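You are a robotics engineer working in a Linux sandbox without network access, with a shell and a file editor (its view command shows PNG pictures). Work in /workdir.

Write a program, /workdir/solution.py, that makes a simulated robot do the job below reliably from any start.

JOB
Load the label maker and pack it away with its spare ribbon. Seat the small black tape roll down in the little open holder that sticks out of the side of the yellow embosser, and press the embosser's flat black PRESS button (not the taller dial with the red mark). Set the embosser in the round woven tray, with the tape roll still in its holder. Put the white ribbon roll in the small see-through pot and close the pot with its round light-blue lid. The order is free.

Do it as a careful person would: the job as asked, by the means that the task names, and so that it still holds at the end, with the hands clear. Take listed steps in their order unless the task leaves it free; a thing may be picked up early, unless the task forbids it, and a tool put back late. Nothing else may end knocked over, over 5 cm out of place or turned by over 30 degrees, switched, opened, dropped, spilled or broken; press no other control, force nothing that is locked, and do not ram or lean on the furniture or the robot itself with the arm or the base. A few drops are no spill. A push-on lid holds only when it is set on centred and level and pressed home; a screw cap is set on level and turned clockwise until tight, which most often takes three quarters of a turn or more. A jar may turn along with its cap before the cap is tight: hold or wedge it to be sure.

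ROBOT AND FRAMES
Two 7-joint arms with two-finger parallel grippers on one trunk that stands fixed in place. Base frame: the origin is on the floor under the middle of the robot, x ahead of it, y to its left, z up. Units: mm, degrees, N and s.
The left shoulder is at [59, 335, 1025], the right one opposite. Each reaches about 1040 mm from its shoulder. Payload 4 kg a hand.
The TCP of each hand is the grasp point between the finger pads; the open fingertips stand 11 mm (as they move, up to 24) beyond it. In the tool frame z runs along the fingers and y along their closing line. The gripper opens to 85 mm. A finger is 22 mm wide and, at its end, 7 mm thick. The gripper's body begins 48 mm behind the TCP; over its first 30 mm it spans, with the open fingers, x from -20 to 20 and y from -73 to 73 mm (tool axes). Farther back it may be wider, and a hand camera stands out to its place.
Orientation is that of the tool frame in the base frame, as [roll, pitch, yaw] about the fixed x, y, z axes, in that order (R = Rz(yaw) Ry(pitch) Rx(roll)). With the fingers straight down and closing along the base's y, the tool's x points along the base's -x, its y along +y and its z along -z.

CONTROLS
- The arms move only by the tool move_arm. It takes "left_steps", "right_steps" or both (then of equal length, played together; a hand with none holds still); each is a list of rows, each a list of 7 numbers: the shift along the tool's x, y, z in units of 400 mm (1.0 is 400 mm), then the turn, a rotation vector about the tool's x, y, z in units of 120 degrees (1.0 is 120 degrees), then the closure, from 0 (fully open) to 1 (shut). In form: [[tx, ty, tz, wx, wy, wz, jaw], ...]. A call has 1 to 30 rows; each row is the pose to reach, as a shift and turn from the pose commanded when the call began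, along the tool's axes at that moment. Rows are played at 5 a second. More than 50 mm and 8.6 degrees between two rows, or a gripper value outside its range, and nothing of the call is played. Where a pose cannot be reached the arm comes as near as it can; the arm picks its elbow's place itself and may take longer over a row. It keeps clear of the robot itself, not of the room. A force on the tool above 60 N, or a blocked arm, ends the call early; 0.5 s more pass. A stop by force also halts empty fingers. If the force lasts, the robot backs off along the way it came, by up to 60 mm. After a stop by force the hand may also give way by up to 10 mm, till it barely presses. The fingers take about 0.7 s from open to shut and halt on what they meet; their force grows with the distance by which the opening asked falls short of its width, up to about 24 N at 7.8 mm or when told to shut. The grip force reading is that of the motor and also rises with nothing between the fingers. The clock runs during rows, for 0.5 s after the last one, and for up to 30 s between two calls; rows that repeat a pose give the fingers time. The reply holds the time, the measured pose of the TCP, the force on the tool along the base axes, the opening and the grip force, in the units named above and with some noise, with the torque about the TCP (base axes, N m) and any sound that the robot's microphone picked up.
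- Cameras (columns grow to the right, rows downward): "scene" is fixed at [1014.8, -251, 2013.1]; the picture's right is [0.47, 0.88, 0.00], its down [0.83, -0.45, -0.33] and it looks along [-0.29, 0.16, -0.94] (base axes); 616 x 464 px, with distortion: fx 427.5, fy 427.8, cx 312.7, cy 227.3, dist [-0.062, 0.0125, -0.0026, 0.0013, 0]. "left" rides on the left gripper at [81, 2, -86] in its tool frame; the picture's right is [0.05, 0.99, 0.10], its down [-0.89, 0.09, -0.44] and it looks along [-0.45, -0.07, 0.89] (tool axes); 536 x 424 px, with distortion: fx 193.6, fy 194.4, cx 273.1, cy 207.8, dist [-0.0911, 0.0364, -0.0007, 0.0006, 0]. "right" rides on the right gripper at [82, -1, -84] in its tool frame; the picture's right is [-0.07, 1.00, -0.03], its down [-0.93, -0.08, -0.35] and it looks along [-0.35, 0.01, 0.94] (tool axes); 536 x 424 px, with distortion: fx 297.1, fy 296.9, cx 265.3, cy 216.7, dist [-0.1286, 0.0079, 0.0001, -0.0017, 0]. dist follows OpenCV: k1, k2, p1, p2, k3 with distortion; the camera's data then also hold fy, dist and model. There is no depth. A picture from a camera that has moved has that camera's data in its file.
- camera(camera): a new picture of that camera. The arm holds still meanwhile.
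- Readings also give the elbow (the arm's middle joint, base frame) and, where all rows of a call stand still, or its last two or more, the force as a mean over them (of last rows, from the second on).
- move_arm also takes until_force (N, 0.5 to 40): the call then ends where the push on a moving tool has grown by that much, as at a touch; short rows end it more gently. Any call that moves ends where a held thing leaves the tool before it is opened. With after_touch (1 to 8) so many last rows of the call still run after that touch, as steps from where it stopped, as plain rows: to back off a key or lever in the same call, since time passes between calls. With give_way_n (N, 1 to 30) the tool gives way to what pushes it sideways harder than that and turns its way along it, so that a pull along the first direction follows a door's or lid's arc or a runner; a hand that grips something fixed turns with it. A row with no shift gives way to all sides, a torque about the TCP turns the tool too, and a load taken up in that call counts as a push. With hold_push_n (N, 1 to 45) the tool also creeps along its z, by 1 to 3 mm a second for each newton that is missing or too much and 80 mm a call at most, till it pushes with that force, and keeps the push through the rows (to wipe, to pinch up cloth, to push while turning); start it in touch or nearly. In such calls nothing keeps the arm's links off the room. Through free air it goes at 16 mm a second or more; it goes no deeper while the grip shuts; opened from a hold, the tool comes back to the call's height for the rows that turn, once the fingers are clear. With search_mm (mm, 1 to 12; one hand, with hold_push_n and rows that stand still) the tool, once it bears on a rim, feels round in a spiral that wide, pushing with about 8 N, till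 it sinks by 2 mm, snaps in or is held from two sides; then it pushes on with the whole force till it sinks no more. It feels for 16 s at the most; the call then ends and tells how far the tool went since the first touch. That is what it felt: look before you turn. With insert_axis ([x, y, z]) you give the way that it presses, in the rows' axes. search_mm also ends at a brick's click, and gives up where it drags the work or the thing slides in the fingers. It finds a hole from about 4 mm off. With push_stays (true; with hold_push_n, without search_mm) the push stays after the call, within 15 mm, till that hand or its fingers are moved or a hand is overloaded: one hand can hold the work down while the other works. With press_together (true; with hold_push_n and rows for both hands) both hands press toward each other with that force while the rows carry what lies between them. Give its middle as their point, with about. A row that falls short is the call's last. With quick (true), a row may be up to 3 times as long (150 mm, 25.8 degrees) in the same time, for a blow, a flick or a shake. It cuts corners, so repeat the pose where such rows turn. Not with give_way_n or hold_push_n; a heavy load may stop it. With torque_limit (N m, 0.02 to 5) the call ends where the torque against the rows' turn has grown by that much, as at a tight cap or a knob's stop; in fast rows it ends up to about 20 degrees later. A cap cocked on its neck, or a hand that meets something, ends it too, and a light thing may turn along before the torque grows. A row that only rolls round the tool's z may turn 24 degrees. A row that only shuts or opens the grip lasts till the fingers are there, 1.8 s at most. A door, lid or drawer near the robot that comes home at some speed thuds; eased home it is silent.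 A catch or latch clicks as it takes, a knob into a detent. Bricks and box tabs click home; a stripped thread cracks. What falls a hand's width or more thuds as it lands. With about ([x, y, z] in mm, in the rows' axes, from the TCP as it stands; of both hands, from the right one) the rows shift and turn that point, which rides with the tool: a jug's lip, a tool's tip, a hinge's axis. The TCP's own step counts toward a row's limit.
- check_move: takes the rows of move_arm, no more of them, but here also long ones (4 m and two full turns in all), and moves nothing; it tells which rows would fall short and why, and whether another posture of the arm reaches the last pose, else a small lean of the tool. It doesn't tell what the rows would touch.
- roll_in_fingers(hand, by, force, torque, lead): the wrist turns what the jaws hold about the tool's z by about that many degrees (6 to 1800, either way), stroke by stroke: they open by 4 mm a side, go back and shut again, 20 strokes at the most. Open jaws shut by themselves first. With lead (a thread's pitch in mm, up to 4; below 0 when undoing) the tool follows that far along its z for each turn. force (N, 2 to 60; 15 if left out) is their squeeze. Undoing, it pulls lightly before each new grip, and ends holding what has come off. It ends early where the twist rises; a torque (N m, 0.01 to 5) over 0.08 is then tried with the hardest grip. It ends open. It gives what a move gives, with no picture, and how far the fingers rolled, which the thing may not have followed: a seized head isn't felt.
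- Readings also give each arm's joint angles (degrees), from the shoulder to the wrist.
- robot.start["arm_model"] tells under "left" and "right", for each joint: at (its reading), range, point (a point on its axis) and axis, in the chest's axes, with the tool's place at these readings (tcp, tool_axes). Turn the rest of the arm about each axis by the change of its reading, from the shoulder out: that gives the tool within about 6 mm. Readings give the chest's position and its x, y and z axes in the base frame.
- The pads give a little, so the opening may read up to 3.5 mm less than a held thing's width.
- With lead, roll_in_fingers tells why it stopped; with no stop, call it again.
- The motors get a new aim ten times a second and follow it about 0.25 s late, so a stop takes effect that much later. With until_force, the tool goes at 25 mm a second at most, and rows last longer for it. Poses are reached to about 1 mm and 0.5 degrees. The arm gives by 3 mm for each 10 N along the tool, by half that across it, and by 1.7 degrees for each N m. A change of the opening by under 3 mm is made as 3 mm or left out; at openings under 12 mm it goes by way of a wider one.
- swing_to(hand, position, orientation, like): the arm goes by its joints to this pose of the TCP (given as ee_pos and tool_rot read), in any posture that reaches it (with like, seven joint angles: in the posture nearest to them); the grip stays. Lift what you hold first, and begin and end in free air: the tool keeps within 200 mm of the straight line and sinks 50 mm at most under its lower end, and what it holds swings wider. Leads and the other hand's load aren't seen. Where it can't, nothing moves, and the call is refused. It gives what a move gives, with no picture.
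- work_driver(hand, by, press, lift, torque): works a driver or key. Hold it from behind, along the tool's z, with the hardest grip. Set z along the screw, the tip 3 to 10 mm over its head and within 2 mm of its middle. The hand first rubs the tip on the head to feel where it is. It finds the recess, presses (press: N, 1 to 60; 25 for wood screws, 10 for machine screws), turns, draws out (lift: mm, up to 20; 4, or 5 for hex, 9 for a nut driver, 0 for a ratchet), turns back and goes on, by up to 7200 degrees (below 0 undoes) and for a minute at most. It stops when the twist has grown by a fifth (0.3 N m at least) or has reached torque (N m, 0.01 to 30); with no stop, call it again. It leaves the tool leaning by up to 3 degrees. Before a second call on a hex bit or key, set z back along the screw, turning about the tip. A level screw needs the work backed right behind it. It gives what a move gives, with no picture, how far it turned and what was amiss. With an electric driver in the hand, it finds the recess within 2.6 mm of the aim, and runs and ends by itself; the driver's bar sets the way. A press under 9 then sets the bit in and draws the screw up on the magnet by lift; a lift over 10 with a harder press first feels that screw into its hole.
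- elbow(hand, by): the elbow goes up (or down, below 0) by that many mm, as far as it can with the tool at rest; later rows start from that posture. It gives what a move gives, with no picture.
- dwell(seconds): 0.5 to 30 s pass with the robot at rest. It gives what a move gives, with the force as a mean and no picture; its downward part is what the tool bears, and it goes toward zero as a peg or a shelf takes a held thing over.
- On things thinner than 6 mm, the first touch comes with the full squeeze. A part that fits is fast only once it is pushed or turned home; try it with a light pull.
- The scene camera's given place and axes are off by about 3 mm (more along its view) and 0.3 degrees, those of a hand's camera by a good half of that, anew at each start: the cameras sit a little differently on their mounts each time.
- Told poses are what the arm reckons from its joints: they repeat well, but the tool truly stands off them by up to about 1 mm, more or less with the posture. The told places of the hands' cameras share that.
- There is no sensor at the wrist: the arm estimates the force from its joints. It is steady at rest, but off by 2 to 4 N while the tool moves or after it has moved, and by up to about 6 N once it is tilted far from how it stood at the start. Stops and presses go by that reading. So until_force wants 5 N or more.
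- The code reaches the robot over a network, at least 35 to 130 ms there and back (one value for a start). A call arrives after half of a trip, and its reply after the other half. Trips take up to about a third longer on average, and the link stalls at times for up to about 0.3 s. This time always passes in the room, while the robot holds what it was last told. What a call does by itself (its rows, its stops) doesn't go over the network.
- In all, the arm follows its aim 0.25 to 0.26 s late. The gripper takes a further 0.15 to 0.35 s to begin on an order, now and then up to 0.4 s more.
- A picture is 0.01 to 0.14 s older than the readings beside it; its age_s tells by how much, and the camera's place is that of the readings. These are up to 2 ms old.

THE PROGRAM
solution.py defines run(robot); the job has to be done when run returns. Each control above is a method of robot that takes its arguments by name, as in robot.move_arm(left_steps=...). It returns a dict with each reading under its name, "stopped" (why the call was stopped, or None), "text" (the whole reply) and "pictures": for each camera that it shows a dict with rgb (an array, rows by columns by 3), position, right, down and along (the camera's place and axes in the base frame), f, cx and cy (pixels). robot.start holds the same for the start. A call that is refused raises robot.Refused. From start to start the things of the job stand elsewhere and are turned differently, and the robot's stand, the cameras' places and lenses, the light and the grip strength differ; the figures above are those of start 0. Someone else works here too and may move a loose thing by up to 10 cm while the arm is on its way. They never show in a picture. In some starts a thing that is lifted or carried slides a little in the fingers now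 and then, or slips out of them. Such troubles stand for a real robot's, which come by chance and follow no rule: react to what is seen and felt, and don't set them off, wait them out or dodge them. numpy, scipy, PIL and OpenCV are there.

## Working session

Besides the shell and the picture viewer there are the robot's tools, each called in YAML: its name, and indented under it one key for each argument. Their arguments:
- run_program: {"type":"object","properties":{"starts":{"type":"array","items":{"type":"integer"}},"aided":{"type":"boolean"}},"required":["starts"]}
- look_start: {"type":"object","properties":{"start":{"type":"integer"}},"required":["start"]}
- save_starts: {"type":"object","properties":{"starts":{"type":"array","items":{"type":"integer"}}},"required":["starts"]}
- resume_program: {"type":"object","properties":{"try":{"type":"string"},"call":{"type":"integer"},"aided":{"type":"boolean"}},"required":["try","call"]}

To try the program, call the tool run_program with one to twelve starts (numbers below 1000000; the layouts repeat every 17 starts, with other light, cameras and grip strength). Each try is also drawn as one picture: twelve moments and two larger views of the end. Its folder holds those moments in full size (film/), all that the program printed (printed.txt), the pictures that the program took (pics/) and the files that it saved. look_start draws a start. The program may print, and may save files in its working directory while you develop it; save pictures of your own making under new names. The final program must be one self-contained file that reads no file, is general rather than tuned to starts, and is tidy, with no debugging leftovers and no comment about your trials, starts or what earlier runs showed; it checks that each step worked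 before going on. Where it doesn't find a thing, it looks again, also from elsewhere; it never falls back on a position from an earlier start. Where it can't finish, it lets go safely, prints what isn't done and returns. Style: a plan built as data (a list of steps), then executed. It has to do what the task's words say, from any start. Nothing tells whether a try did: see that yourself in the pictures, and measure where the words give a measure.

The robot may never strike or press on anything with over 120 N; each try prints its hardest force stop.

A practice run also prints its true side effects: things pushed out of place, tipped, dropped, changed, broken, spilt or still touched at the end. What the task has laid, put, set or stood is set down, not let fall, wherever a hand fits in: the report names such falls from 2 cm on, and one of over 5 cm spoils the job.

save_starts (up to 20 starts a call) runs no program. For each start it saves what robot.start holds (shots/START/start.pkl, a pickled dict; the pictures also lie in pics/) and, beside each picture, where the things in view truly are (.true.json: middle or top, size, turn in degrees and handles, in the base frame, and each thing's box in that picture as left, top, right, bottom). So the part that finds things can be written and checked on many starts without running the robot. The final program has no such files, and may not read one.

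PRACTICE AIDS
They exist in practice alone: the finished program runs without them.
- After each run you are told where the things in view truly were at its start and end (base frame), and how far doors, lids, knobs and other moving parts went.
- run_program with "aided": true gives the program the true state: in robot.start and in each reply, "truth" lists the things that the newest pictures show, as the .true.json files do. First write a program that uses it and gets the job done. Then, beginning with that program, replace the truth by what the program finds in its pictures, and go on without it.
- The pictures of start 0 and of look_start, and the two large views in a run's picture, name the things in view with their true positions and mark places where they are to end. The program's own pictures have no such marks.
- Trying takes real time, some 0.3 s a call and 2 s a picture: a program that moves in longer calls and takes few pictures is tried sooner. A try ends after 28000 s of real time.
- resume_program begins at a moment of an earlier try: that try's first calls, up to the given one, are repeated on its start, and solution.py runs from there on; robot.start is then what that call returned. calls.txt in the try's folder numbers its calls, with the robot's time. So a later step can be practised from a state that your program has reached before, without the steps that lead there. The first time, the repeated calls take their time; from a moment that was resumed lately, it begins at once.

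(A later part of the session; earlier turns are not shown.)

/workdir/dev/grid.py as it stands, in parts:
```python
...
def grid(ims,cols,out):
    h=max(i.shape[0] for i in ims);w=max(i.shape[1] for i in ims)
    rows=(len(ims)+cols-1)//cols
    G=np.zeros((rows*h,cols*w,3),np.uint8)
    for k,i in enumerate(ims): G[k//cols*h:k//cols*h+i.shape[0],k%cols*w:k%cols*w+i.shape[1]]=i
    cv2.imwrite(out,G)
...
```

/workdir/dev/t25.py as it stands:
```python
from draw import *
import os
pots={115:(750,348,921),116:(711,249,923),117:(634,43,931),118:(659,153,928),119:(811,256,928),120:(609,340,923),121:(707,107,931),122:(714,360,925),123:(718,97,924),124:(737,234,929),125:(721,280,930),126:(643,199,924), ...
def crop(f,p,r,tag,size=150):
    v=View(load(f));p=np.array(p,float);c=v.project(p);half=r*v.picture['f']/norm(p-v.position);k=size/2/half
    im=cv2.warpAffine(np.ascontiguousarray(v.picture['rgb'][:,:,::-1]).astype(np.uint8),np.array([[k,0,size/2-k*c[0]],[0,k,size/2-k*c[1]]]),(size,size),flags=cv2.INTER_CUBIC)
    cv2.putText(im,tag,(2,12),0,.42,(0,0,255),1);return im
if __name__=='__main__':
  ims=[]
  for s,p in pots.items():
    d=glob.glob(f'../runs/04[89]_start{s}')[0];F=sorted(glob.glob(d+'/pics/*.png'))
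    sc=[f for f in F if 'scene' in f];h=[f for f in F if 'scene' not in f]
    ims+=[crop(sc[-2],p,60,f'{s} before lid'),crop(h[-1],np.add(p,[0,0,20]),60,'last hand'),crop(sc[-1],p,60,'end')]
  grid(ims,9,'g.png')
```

run_program:
  starts: [128,129,130,131,5011,20417,77123,314159,482910,650002,808081,999331]

```text
start 128: the program ran to its end; ended at 267 s after 146 calls; force stops 0; side effects: none; picture: runs/050_start128/film.png
truly, at the start (base frame, mm): embossing tape roll middle [657.0, 25.0, 899.0], turned 41.0 degrees; tape embosser tape bay top [779.0, -160.0, 902.0], turned -103.0 degrees; tape embosser press button middle [818.0, -101.0, 941.0], slid to -0.0 (shut 0.0, open 3.0); tape embosser middle [769.0, -112.0, 915.0], turned -103.0 degrees; seagrass tray middle [732.0, -369.0, 917.0], turned -119.0 degrees; ribbon roll middle [656.0, -78.0, 903.0], turned 171.0 degrees; weaning pot middle [792.0, 140.0, 917.0], turned -165.0 degrees
truly, at the end (base frame, mm): embossing tape roll middle [710.0, -458.0, 915.0], turned 111.0 degrees; tape embosser tape bay top [711.0, -457.0, 908.0], turned -101.0 degrees; tape embosser press button middle [749.0, -397.0, 947.0], slid to -0.0 (shut 0.0, open 3.0); tape embosser middle [700.0, -409.0, 921.0], turned -101.0 degrees; seagrass tray middle [732.0, -369.0, 917.0], turned -119.0 degrees; tape embosser size wheel middle [670.0, -381.0, 955.0], turned to 0.0 degrees (shut 0.0, open 180.0); stained shirt middle [773.0, 512.0, 905.0], turned -94.0 degrees; stain brush middle [777.0, 315.0, 910.0], turned -58.0 degrees
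truly, parts that move: tape embosser press button slides from 0 (shut) to 3 (open) mm: -0 at the start, -0 to 3 on the way, -0 at the end; tape embosser size wheel turns from 0 (shut) to 180 (open) degrees: 0 at the start, 0 to 0 on the way, 0 at the end; sorting island whites bin turns from 0 (shut) to 38 (open) degrees: -0 at the start, -0 to -0 on the way, -0 at the end; sorting island colours bin turns from 0 (shut) to 38 (open) degrees: -0 at the start, -0 to -0 on the way, -0 at the end
Done: the arms are ready
Done: the counter's height is known
Done: the left camera is trued up
Done: the right camera is trued up
Done: the embosser stands in the tray
Done: the tape roll sits in its holder
Done: the PRESS button has been pressed
Done: the ribbon roll lies in the pot
Done: the pot is closed with its lid

start 129: the program ran to its end; ended at 293 s after 161 calls; force stops 0; side effects: none; picture: runs/050_start129/film.png
truly, at the start (base frame, mm): embossing tape roll middle [592.0, 98.0, 906.0], turned -38.0 degrees; tape embosser tape bay top [815.0, 42.0, 909.0], turned -88.0 degrees; tape embosser press button middle [838.0, 109.0, 948.0], slid to -0.0 (shut 0.0, open 3.0); tape embosser middle [794.0, 86.0, 922.0], turned -88.0 degrees; seagrass tray middle [780.0, -288.0, 924.0], turned -80.0 degrees; ribbon roll middle [611.0, 27.0, 910.0], turned -44.0 degrees; weaning pot middle [636.0, 221.0, 924.0], turned 23.0 degrees; lid middle [593.0, 345.0, 905.0], turned -51.0 degrees
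truly, at the end (base frame, mm): embossing tape roll middle [748.0, -372.0, 922.0], turned -11.0 degrees; tape embosser tape bay top [749.0, -372.0, 915.0], turned -110.0 degrees; tape embosser press button middle [795.0, -319.0, 954.0], slid to -0.0 (shut 0.0, open 3.0); tape embosser middle [746.0, -324.0, 928.0], turned -110.0 degrees; seagrass tray middle [781.0, -290.0, 924.0], turned -80.0 degrees; weaning pot middle [635.0, 221.0, 924.0], turned 28.0 degrees; stained shirt middle [643.0, 598.0, 912.0], turned -83.0 degrees; stain brush middle [670.0, 427.0, 917.0], turned 18.0 degrees; lid middle [635.0, 221.0, 946.0], turned -147.0 degrees; tape embosser size wheel middle [720.0, -291.0, 962.0], turned to 0.0 degrees (shut 0.0, open 180.0); worn sock middle [804.0, 644.0, 903.0], its own corners [[769.0, 727.0, 903.0], [766.0, 567.0, 903.0], [835.0, 561.0, 903.0], [838.0, 722.0, 903.0]], 100% lying open; worn sock middle [823.0, 455.0, 903.0], its own corners [[781.0, 535.0, 903.0], [792.0, 375.0, 903.0], [861.0, 375.0, 903.0], [850.0, 535.0, 903.0]], 100% lying open
truly, parts that move: tape embosser press button slides from 0 (shut) to 3 (open) mm: -0 at the start, -0 to 3 on the way, -0 at the end; tape embosser size wheel turns from 0 (shut) to 180 (open) degrees: 0 at the start, 0 to 0 on the way, 0 at the end; sorting island colours bin turns from 0 (shut) to 38 (open) degrees: -0 at the start, -0 to -0 on the way, -0 at the end
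Setback: the embosser seems to have been moved
Done: the arms are ready
Done: the counter's height is known
Done: the left camera is trued up
Done: the right camera is trued up
Done: the embosser stands in the tray
Done: the tape roll sits in its holder
Done: the PRESS button has been pressed
Done: the ribbon roll lies in the pot
Done: the pot is closed with its lid

start 130: the program ran to its end; ended at 256 s after 140 calls; force stops 0; side effects: none; picture: runs/050_start130/film.png
truly, at the start (base frame, mm): embossing tape roll middle [793.0, 2.0, 900.0], turned 180.0 degrees; tape embosser tape bay top [825.0, -153.0, 903.0], turned -95.0 degrees; tape embosser press button middle [857.0, -90.0, 942.0], slid to -0.0 (shut 0.0, open 3.0); tape embosser middle [810.0, -107.0, 916.0], turned -95.0 degrees; seagrass tray middle [776.0, -356.0, 918.0], turned -82.0 degrees; ribbon roll middle [655.0, 107.0, 904.0], turned -134.0 degrees; weaning pot middle [763.0, 115.0, 917.0], turned -65.0 degrees; lid middle [634.0, 181.0, 899.0], turned -68.0 degrees
truly, at the end (base frame, mm): embossing tape roll middle [762.0, -417.0, 916.0], turned -133.0 degrees; tape embosser tape bay top [763.0, -416.0, 909.0], turned -101.0 degrees; tape embosser press button middle [799.0, -356.0, 948.0], slid to -0.0 (shut 0.0, open 3.0); tape embosser middle [751.0, -369.0, 922.0], turned -101.0 degrees; seagrass tray middle [775.0, -355.0, 918.0], turned -81.0 degrees; stained shirt middle [714.0, 536.0, 906.0], turned -96.0 degrees; tape embosser size wheel middle [721.0, -341.0, 956.0], turned to 0.0 degrees (shut 0.0, open 180.0); stain brush middle [732.0, 377.0, 911.0], turned 17.0 degrees
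truly, parts that move: tape embosser press button slides from 0 (shut) to 3 (open) mm: -0 at the start, -0 to 3 on the way, -0 at the end; tape embosser size wheel turns from 0 (shut) to 180 (open) degrees: 0 at the start, 0 to 0 on the way, 0 at the end; sorting island whites bin turns from 0 (shut) to 38 (open) degrees: -0 at the start, -0 to -0 on the way, -0 at the end; sorting island darks bin turns from 0 (shut) to 38 (open) degrees: -0 at the start, -0 to -0 on the way, -0 at the end; sorting island colours bin turns from 0 (shut) to 38 (open) degrees: -0 at the start, -0 to -0 on the way, -0 at the end
Done: the arms are ready
Done: the counter's height is known
Done: the left camera is trued up
Done: the right camera is trued up
Done: the embosser stands in the tray
Done: the tape roll sits in its holder
Done: the PRESS button has been pressed
Done: the ribbon roll lies in the pot
Done: the pot is closed with its lid

start 131: the program ran to its end; ended at 361 s after 196 calls; force stops 0; side effects: none; picture: runs/050_start131/film.png
truly, at the start (base frame, mm): embossing tape roll middle [640.0, -191.0, 909.0], turned 125.0 degrees; tape embosser tape bay top [767.0, -92.0, 912.0], turned -174.0 degrees; tape embosser press button middle [835.0, -110.0, 951.0], slid to -0.0 (shut 0.0, open 3.0); tape embosser middle [809.0, -68.0, 925.0], turned -174.0 degrees; seagrass tray middle [756.0, -421.0, 927.0], turned -85.0 degrees; ribbon roll middle [657.0, 30.0, 913.0], turned -54.0 degrees; weaning pot middle [795.0, 117.0, 926.0], turned 47.0 degrees; lid middle [652.0, 161.0, 908.0], turned -68.0 degrees
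truly, at the end (base frame, mm): embossing tape roll middle [706.0, -347.0, 925.0], turned 33.0 degrees; tape embosser tape bay top [705.0, -348.0, 918.0], turned 89.0 degrees; tape embosser press button middle [679.0, -414.0, 957.0], slid to -0.0 (shut 0.0, open 3.0); tape embosser middle [725.0, -393.0, 931.0], turned 89.0 degrees; seagrass tray middle [755.0, -418.0, 927.0], turned -84.0 degrees; weaning pot middle [794.0, 117.0, 926.0], turned 49.0 degrees; stained shirt middle [737.0, 494.0, 915.0], turned -92.0 degrees; tape embosser size wheel middle [759.0, -415.0, 965.0], turned to 0.0 degrees (shut 0.0, open 180.0); stain brush middle [717.0, 297.0, 920.0], turned 54.0 degrees
truly, parts that move: tape embosser press button slides from 0 (shut) to 3 (open) mm: -0 at the start, -0 to 3 on the way, -0 at the end; tape embosser size wheel turns from 0 (shut) to 180 (open) degrees: 0 at the start, 0 to 0 on the way, 0 at the end; sorting island whites bin turns from 0 (shut) to 38 (open) degrees: -0 at the start, -0 to -0 on the way, -0 at the end; sorting island colours bin turns from 0 (shut) to 38 (open) degrees: -0 at the start, -0 to -0 on the way, -0 at the end
Setback: the embosser seems to have been moved
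Done: the arms are ready
Done: the counter's height is known
Done: the left camera is trued up
Done: the right camera is trued up
Done: the embosser stands in the tray
Done: the tape roll sits in its holder
Done: the PRESS button has been pressed
Done: the ribbon roll lies in the pot
Done: the pot is closed with its lid

start 5011: the program ran to its end; ended at 259 s after 142 calls; force stops 0; side effects: none; picture: runs/050_start5011/film.png
truly, at the start (base frame, mm): embossing tape roll middle [681.0, -57.0, 903.0], turned 36.0 degrees; tape embosser tape bay top [653.0, 150.0, 906.0], turned 97.0 degrees; tape embosser press button middle [636.0, 82.0, 946.0], slid to -0.0 (shut 0.0, open 3.0); tape embosser middle [678.0, 108.0, 920.0], turned 97.0 degrees; seagrass tray middle [714.0, -282.0, 921.0], turned -176.0 degrees; ribbon roll middle [604.0, -110.0, 907.0], turned -93.0 degrees; weaning pot middle [751.0, 348.0, 921.0], turned 163.0 degrees; lid middle [687.0, 243.0, 902.0], turned -78.0 degrees; stain brush middle [642.0, 408.0, 914.0], turned 17.0 degrees; tape embosser size wheel middle [715.0, 91.0, 953.0], turned to 0.0 degrees (shut 0.0, open 180.0)
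truly, at the end (base frame, mm): embossing tape roll middle [673.0, -223.0, 919.0], turned -98.0 degrees; tape embosser tape bay top [672.0, -224.0, 912.0], turned 98.0 degrees; tape embosser press button middle [657.0, -292.0, 952.0], slid to -0.0 (shut 0.0, open 3.0); tape embosser middle [698.0, -265.0, 926.0], turned 98.0 degrees; seagrass tray middle [713.0, -281.0, 921.0], turned -176.0 degrees; weaning pot middle [752.0, 348.0, 921.0], turned 162.0 degrees; stain brush middle [642.0, 408.0, 914.0], turned 17.0 degrees; stained shirt middle [665.0, 581.0, 910.0], turned -93.0 degrees; lid middle [752.0, 348.0, 944.0], turned -69.0 degrees; tape embosser size wheel middle [736.0, -281.0, 959.0], turned to 0.0 degrees (shut 0.0, open 180.0)
truly, parts that move: tape embosser press button slides from 0 (shut) to 3 (open) mm: -0 at the start, -0 to 3 on the way, -0 at the end; tape embosser size wheel turns from 0 (shut) to 180 (open) degrees: 0 at the start, 0 to 0 on the way, 0 at the end; sorting island colours bin turns from 0 (shut) to 38 (open) degrees: -0 at the start, -0 to -0 on the way, -0 at the end; sorting island darks bin turns from 0 (shut) to 38 (open) degrees: -0 at the start, -0 to -0 on the way, -0 at the end
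Done: the arms are ready
Done: the counter's height is known
Done: the left camera is trued up
Done: the right camera is trued up
Done: the embosser stands in the tray
Done: the tape roll sits in its holder
Done: the PRESS button has been pressed
Done: the ribbon roll lies in the pot
Done: the pot is closed with its lid

start 20417: the program ran to its end; ended at 271 s after 156 calls; force stops 0; side effects: none; picture: runs/050_start20417/film.png
truly, at the start (base frame, mm): embossing tape roll middle [639.0, -203.0, 910.0], turned 17.0 degrees; tape embosser tape bay top [825.0, -166.0, 913.0], turned -105.0 degrees; tape embosser press button middle [866.0, -108.0, 953.0], slid to -0.0 (shut 0.0, open 3.0); tape embosser middle [817.0, -118.0, 927.0], turned -105.0 degrees; seagrass tray middle [725.0, -442.0, 928.0], turned -8.0 degrees; ribbon roll middle [641.0, -70.0, 914.0], turned 81.0 degrees; weaning pot middle [815.0, 263.0, 928.0], turned 95.0 degrees
truly, at the end (base frame, mm): embossing tape roll middle [700.0, -505.0, 926.0], turned 82.0 degrees; tape embosser tape bay top [701.0, -504.0, 919.0], turned -111.0 degrees; tape embosser press button middle [748.0, -451.0, 959.0], slid to -0.0 (shut 0.0, open 3.0); tape embosser middle [698.0, -455.0, 933.0], turned -111.0 degrees; seagrass tray middle [725.0, -442.0, 928.0], turned -8.0 degrees; weaning pot middle [816.0, 264.0, 928.0], turned 100.0 degrees; tape embosser size wheel middle [673.0, -423.0, 966.0], turned to 0.0 degrees (shut 0.0, open 180.0); stained shirt middle [738.0, 490.0, 917.0], turned -92.0 degrees; stain brush middle [722.0, 342.0, 921.0], turned 13.0 degrees
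truly, parts that move: tape embosser press button slides from 0 (shut) to 3 (open) mm: -0 at the start, -0 to 3 on the way, -0 at the end; tape embosser size wheel turns from 0 (shut) to 180 (open) degrees: 0 at the start, 0 to 0 on the way, 0 at the end; sorting island colours bin turns from 0 (shut) to 38 (open) degrees: -0 at the start, -0 to -0 on the way, -0 at the end
Setback: the embosser seems to have been moved
Done: the arms are ready
Done: the counter's height is known
Done: the left camera is trued up
Done: the right camera is trued up
Done: the embosser stands in the tray
Done: the tape roll sits in its holder
Done: the PRESS button has been pressed
Done: the ribbon roll lies in the pot
Done: the pot is closed with its lid

start 77123: the program ran to its end; ended at 237 s after 140 calls; force stops 0; side effects: none; picture: runs/050_start77123/film.png
truly, at the start (base frame, mm): embossing tape roll middle [793.0, 2.0, 900.0], turned 180.0 degrees; tape embosser tape bay top [825.0, -153.0, 903.0], turned -95.0 degrees; tape embosser press button middle [857.0, -90.0, 942.0], slid to -0.0 (shut 0.0, open 3.0); tape embosser middle [810.0, -107.0, 916.0], turned -95.0 degrees; seagrass tray middle [776.0, -356.0, 918.0], turned -82.0 degrees; ribbon roll middle [655.0, 107.0, 904.0], turned -134.0 degrees; weaning pot middle [763.0, 115.0, 917.0], turned -65.0 degrees; lid middle [634.0, 181.0, 899.0], turned -68.0 degrees; tape embosser size wheel middle [777.0, -82.0, 950.0], turned to 0.0 degrees (shut 0.0, open 180.0)
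truly, at the end (base frame, mm): embossing tape roll middle [761.0, -418.0, 916.0], turned -96.0 degrees; tape embosser tape bay top [763.0, -418.0, 909.0], turned -101.0 degrees; tape embosser press button middle [799.0, -357.0, 948.0], slid to -0.0 (shut 0.0, open 3.0); tape embosser middle [751.0, -370.0, 922.0], turned -101.0 degrees; seagrass tray middle [775.0, -355.0, 918.0], turned -82.0 degrees; stained shirt middle [714.0, 536.0, 906.0], turned -96.0 degrees; tape embosser size wheel middle [721.0, -343.0, 956.0], turned to 0.0 degrees (shut 0.0, open 180.0); stain brush middle [732.0, 377.0, 911.0], turned 17.0 degrees
truly, parts that move: tape embosser press button slides from 0 (shut) to 3 (open) mm: -0 at the start, -0 to 2.8 on the way, -0 at the end; tape embosser size wheel turns from 0 (shut) to 180 (open) degrees: 0 at the start, 0 to 0 on the way, 0 at the end; sorting island whites bin turns from 0 (shut) to 38 (open) degrees: -0 at the start, -0 to -0 on the way, -0 at the end; sorting island colours bin turns from 0 (shut) to 38 (open) degrees: -0 at the start, -0 to -0 on the way, -0 at the end
Done: the arms are ready
Done: the counter's height is known
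Done: the left camera is trued up
Done: the right camera is trued up
Done: the embosser stands in the tray
Done: the tape roll sits in its holder
Done: the PRESS button has been pressed
Done: the ribbon roll lies in the pot
Done: the pot is closed with its lid

start 314159: the program ran to its end; ended at 407 s after 218 calls; force stops 0; side effects: none; picture: runs/050_start314159/film.png
truly, at the start (base frame, mm): embossing tape roll middle [636.0, 39.0, 911.0], turned -146.0 degrees; tape embosser tape bay top [875.0, 34.0, 914.0], turned -85.0 degrees; tape embosser press button middle [893.0, 102.0, 953.0], slid to -0.0 (shut 0.0, open 3.0); tape embosser middle [850.0, 77.0, 927.0], turned -85.0 degrees; seagrass tray middle [737.0, -281.0, 929.0], turned -69.0 degrees; ribbon roll middle [668.0, 242.0, 915.0], turned 49.0 degrees; weaning pot middle [657.0, 152.0, 928.0], turned 98.0 degrees
truly, at the end (base frame, mm): embossing tape roll middle [721.0, -339.0, 927.0], turned -134.0 degrees; tape embosser tape bay top [724.0, -339.0, 920.0], turned -100.0 degrees; tape embosser press button middle [760.0, -278.0, 959.0], slid to -0.0 (shut 0.0, open 3.0); tape embosser middle [712.0, -292.0, 933.0], turned -100.0 degrees; seagrass tray middle [736.0, -280.0, 929.0], turned -69.0 degrees; stained shirt middle [664.0, 623.0, 917.0], turned -89.0 degrees; stain brush middle [710.0, 468.0, 922.0], turned 32.0 degrees; tape embosser size wheel middle [681.0, -265.0, 967.0], turned to 0.0 degrees (shut 0.0, open 180.0)
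truly, parts that move: tape embosser press button slides from 0 (shut) to 3 (open) mm: -0 at the start, -0 to 3 on the way, -0 at the end; tape embosser size wheel turns from 0 (shut) to 180 (open) degrees: 0 at the start, 0 to 0 on the way, 0 at the end; sorting island colours bin turns from 0 (shut) to 38 (open) degrees: -0 at the start, -0 to -0 on the way, -0 at the end; sorting island darks bin turns from 0 (shut) to 38 (open) degrees: -0 at the start, -0 to -0 on the way, -0 at the end; sorting island whites bin turns from 0 (shut) to 38 (open) degrees: -0 at the start, -0 to -0 on the way, -0 at the end
Setback: the tape is not between the fingers
Setback: stopped in row 5 (right hand): the held thing left the tool; the commanded pose is now the measured one
Setback: the tape is not where it was
Setback: stopped in row 15 (right hand): the held thing left the tool; the commanded pose is now the measured one
Setback: the tape is not where it was
Done: the arms are ready
Done: the counter's height is known
Done: the left camera is trued up
Done: the right camera is trued up
Done: the embosser stands in the tray
Done: the tape roll sits in its holder
Done: the PRESS button has been pressed
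Done: the ribbon roll lies in the pot
Done: the pot is closed with its lid

start 482910: the program ran to its end; ended at 245 s after 140 calls; force stops 0; side effects: none; picture: runs/050_start482910/film.png
truly, at the start (base frame, mm): embossing tape roll middle [606.0, -128.0, 915.0], turned -47.0 degrees; tape embosser tape bay top [773.0, -149.0, 918.0], turned -28.0 degrees; tape embosser press button middle [726.0, -96.0, 957.0], slid to -0.0 (shut 0.0, open 3.0); tape embosser middle [724.0, -146.0, 931.0], turned -28.0 degrees; seagrass tray middle [698.0, -408.0, 933.0], turned -82.0 degrees; ribbon roll middle [569.0, -187.0, 919.0], turned 113.0 degrees; weaning pot middle [715.0, 219.0, 933.0], turned -127.0 degrees; stain brush middle [576.0, 295.0, 926.0], turned -2.0 degrees; lid middle [615.0, 121.0, 914.0], turned -123.0 degrees; tape embosser size wheel middle [689.0, -167.0, 965.0], turned to 0.0 degrees (shut 0.0, open 180.0); worn sock middle [805.0, 151.0, 912.0], its own corners [[766.0, 232.0, 912.0], [771.0, 72.0, 913.0], [840.0, 70.0, 912.0], [834.0, 230.0, 913.0]], 100% lying open
truly, at the end (base frame, mm): embossing tape roll middle [763.0, -429.0, 931.0], turned -77.0 degrees; tape embosser tape bay top [762.0, -432.0, 924.0], turned -21.0 degrees; tape embosser press button middle [709.0, -385.0, 963.0], slid to -0.0 (shut 0.0, open 3.0); tape embosser middle [713.0, -435.0, 937.0], turned -21.0 degrees; seagrass tray middle [699.0, -409.0, 933.0], turned -82.0 degrees; weaning pot middle [719.0, 224.0, 933.0], turned -126.0 degrees; stained shirt middle [642.0, 535.0, 921.0], turned -86.0 degrees; tape embosser size wheel middle [681.0, -460.0, 971.0], turned to 0.0 degrees (shut 0.0, open 180.0); stain brush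 middle [576.0, 295.0, 926.0], turned -2.0 degrees; worn sock middle [813.0, 530.0, 912.0], its own corners [[788.0, 617.0, 912.0], [765.0, 458.0, 912.0], [833.0, 444.0, 912.0], [856.0, 603.0, 912.0]], 100% lying open; lid middle [719.0, 224.0, 955.0], turned -139.0 degrees
truly, parts that move: tape embosser press button slides from 0 (shut) to 3 (open) mm: -0 at the start, -0 to 3 on the way, -0 at the end; tape embosser size wheel turns from 0 (shut) to 180 (open) degrees: 0 at the start, 0 to 0 on the way, 0 at the end; sorting island colours bin turns from 0 (shut) to 38 (open) degrees: -0 at the start, -0 to -0 on the way, -0 at the end
Done: the arms are ready
Done: the counter's height is known
Done: the left camera is trued up
Done: the right camera is trued up
Done: the embosser stands in the tray
Done: the tape roll sits in its holder
Done: the PRESS button has been pressed
Done: the ribbon roll lies in the pot
Done: the pot is closed with its lid

start 650002: the program ran to its end; ended at 322 s after 178 calls; force stops 0; side effects: none; picture: runs/050_start650002/film.png
truly, at the start (base frame, mm): embossing tape roll middle [662.0, 65.0, 907.0], turned -22.0 degrees; tape embosser tape bay top [760.0, 49.0, 910.0], turned 100.0 degrees; tape embosser press button middle [747.0, -21.0, 949.0], slid to -0.0 (shut 0.0, open 3.0); tape embosser middle [787.0, 9.0, 923.0], turned 100.0 degrees; seagrass tray middle [733.0, -245.0, 925.0], turned 97.0 degrees; ribbon roll middle [623.0, 18.0, 911.0], turned -117.0 degrees; weaning pot middle [642.0, 200.0, 924.0], turned -85.0 degrees; lid middle [605.0, 332.0, 905.0], turned -88.0 degrees
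truly, at the end (base frame, mm): embossing tape roll middle [672.0, -207.0, 923.0], turned -137.0 degrees; tape embosser tape bay top [673.0, -207.0, 916.0], turned 99.0 degrees; tape embosser press button middle [659.0, -276.0, 955.0], slid to -0.0 (shut 0.0, open 3.0); tape embosser middle [700.0, -248.0, 929.0], turned 99.0 degrees; seagrass tray middle [717.0, -262.0, 925.0], turned 98.0 degrees; stained shirt middle [652.0, 619.0, 913.0], turned -80.0 degrees; stain brush middle [696.0, 424.0, 918.0], turned -45.0 degrees; lid middle [642.0, 200.0, 947.0], turned 179.0 degrees; tape embosser size wheel middle [738.0, -264.0, 963.0], turned to 0.0 degrees (shut 0.0, open 180.0)
truly, parts that move: tape embosser press button slides from 0 (shut) to 3 (open) mm: -0 at the start, -0 to 3 on the way, -0 at the end; sorting island whites bin turns from 0 (shut) to 38 (open) degrees: -0 at the start, -0 to -0 on the way, -0 at the end; tape embosser size wheel turns from 0 (shut) to 180 (open) degrees: 0 at the start, 0 to 0 on the way, 0 at the end
Setback: the tray seems to have been moved
Setback: the embosser seems to have been moved
Done: the arms are ready
Done: the counter's height is known
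Done: the left camera is trued up
Done: the right camera is trued up
Done: the embosser stands in the tray
Done: the tape roll sits in its holder
Done: the PRESS button has been pressed
Done: the ribbon roll lies in the pot
Done: the pot is closed with its lid

start 808081: the program ran to its end; ended at 265 s after 143 calls; force stops 0; side effects: none; picture: runs/050_start808081/film.png
truly, at the start (base frame, mm): embossing tape roll middle [698.0, 234.0, 907.0], turned -159.0 degrees; tape embosser tape bay top [837.0, 57.0, 910.0], turned -82.0 degrees; tape embosser press button middle [853.0, 126.0, 950.0], slid to -0.0 (shut 0.0, open 3.0); tape embosser middle [811.0, 99.0, 924.0], turned -82.0 degrees; seagrass tray middle [780.0, -171.0, 925.0], turned 110.0 degrees; ribbon roll middle [579.0, 203.0, 911.0], turned 120.0 degrees; weaning pot middle [715.0, 361.0, 925.0], turned -7.0 degrees; tape embosser size wheel middle [773.0, 115.0, 957.0], turned to 0.0 degrees (shut 0.0, open 180.0); lid middle [640.0, 416.0, 906.0], turned -81.0 degrees; stain brush middle [599.0, 497.0, 918.0], turned 60.0 degrees
truly, at the end (base frame, mm): embossing tape roll middle [770.0, -232.0, 923.0], turned -132.0 degrees; tape embosser tape bay top [770.0, -232.0, 916.0], turned -100.0 degrees; tape embosser press button middle [806.0, -171.0, 956.0], slid to -0.0 (shut 0.0, open 3.0); tape embosser middle [758.0, -185.0, 930.0], turned -100.0 degrees; seagrass tray middle [780.0, -171.0, 925.0], turned 110.0 degrees; weaning pot middle [716.0, 359.0, 925.0], turned -9.0 degrees; stain brush middle [599.0, 497.0, 918.0], turned 60.0 degrees; stained shirt middle [654.0, 672.0, 914.0], turned -84.0 degrees; lid middle [716.0, 359.0, 947.0], turned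 49.0 degrees; worn sock middle [832.0, 526.0, 904.0], its own corners [[791.0, 607.0, 904.0], [800.0, 447.0, 904.0], [869.0, 446.0, 904.0], [860.0, 607.0, 904.0]], 100% lying open
truly, parts that move: tape embosser press button slides from 0 (shut) to 3 (open) mm: -0 at the start, -0 to 3 on the way, -0 at the end; tape embosser size wheel turns from 0 (shut) to 180 (open) degrees: 0 at the start, 0 to 0 on the way, 0 at the end; sorting island colours bin turns from 0 (shut) to 38 (open) degrees: -0 at the start, -0 to -0 on the way, -0 at the end; sorting island darks bin turns from 0 (shut) to 38 (open) degrees: -0 at the start, -0 to -0 on the way, -0 at the end; sorting island whites bin turns from 0 (shut) to 38 (open) degrees: -0 at the start, -0 to -0 on the way, -0 at the end
Done: the arms are ready
Done: the counter's height is known
Done: the left camera is trued up
Done: the right camera is trued up
Done: the embosser stands in the tray
Done: the tape roll sits in its holder
Done: the PRESS button has been pressed
Done: the ribbon roll lies in the pot
Done: the pot is closed with its lid

start 999331: the program ran to its end; ended at 248 s after 141 calls; force stops 0; side effects: none; picture: runs/050_start999331/film.png
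truly, at the start (base frame, mm): embossing tape roll middle [698.0, 234.0, 907.0], turned -159.0 degrees; tape embosser tape bay top [837.0, 57.0, 910.0], turned -82.0 degrees; tape embosser press button middle [853.0, 126.0, 950.0], slid to -0.0 (shut 0.0, open 3.0); tape embosser middle [811.0, 99.0, 924.0], turned -82.0 degrees; seagrass tray middle [780.0, -171.0, 925.0], turned 110.0 degrees; ribbon roll middle [579.0, 203.0, 911.0], turned 120.0 degrees; weaning pot middle [715.0, 361.0, 925.0], turned -7.0 degrees; lid middle [640.0, 416.0, 906.0], turned -81.0 degrees; stain brush middle [599.0, 497.0, 918.0], turned 60.0 degrees; tape embosser size wheel middle [773.0, 115.0, 957.0], turned to 0.0 degrees (shut 0.0, open 180.0)
truly, at the end (base frame, mm): embossing tape roll middle [768.0, -232.0, 923.0], turned -118.0 degrees; tape embosser tape bay top [768.0, -232.0, 916.0], turned -100.0 degrees; tape embosser press button middle [803.0, -171.0, 956.0], slid to -0.0 (shut 0.0, open 3.0); tape embosser middle [755.0, -185.0, 930.0], turned -100.0 degrees; seagrass tray middle [780.0, -171.0, 925.0], turned 110.0 degrees; weaning pot middle [714.0, 359.0, 925.0], turned -6.0 degrees; stain brush middle [599.0, 497.0, 918.0], turned 60.0 degrees; stained shirt middle [654.0, 672.0, 914.0], turned -84.0 degrees; lid middle [714.0, 359.0, 947.0], turned 24.0 degrees; worn sock middle [832.0, 526.0, 904.0], its own corners [[791.0, 607.0, 904.0], [800.0, 447.0, 904.0], [869.0, 446.0, 904.0], [860.0, 607.0, 904.0]], 100% lying open
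truly, parts that move: tape embosser press button slides from 0 (shut) to 3 (open) mm: -0 at the start, -0 to 3 on the way, -0 at the end; tape embosser size wheel turns from 0 (shut) to 180 (open) degrees: 0 at the start, 0 to 0 on the way, 0 at the end; sorting island colours bin turns from 0 (shut) to 38 (open) degrees: -0 at the start, -0 to -0 on the way, -0 at the end; sorting island darks bin turns from 0 (shut) to 38 (open) degrees: -0 at the start, -0 to -0 on the way, -0 at the end; sorting island whites bin turns from 0 (shut) to 38 (open) degrees: -0 at the start, -0 to -0 on the way, -0 at the end
Done: the arms are ready
Done: the counter's height is known
Done: the left camera is trued up
Done: the right camera is trued up
Done: the embosser stands in the tray
Done: the tape roll sits in its holder
Done: the PRESS button has been pressed
Done: the ribbon roll lies in the pot
Done: the pot is closed with its lid
```

```bash
cd /workdir/dev; cat > t27.py <<'E'
from t25 import *
pots={128:(792,140,917),129:(635,221,924),130:(763,115,917),131:(794,117,926),5011:(752,348,921),20417:(816,264,928),77123:(763,115,917),314159:(657,152,928),482910:(719,224,933),650002:(642,200,924),808081:(716,359,925),999331:(714,359,925)}
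ims=[]
for s,p in pots.items():
    F=sorted(glob.glob(f'../runs/050_start{s}/pics/*.png'))
    sc=[f for f in F if 'scene' in f];h=[f for f in F if 'scene' not in f]
    ims+=[crop(sc[-2],p,60,f'{s} before lid'),crop(h[-1],np.add(p,[0,0,20]),60,'last hand'),crop(sc[-1],p,60,'end')]
sc=sorted(glob.glob('../runs/050_start314159/pics/*scene.png'))
ims+=[crop(f,(650,-30,905),170,f[-13:-10]) for f in sc[5:14]]
grid(ims,9,'g.png')
E
python t27.py
```

```text
(no output)
```

View /workdir/dev/g.png

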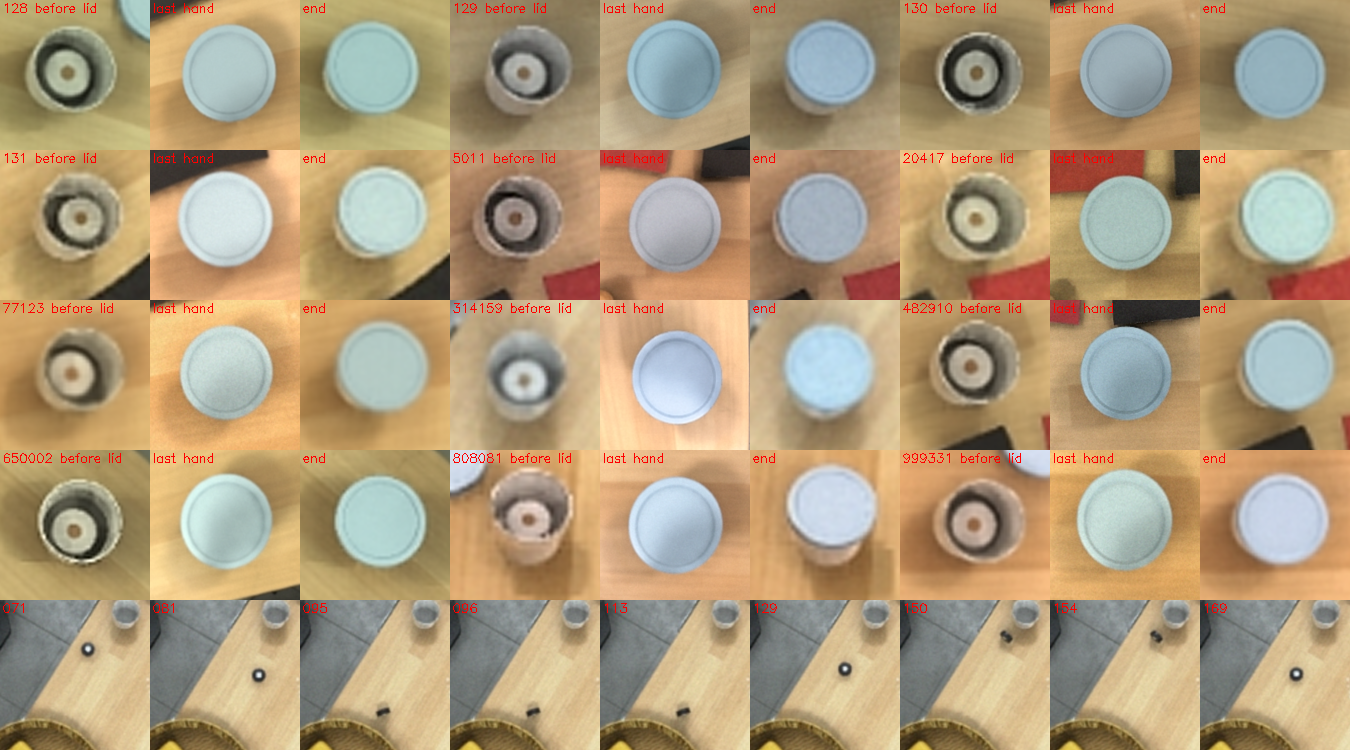

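```bash
cd /workdir; cmp solution.py runs/050_start999331/solution.py && cmp solution.py runs/048_start115/solution.py && echo "solution.py is the tested clean build"; grep -c "truth\|development" solution.py
```

```text
solution.py is the tested clean build
0
```

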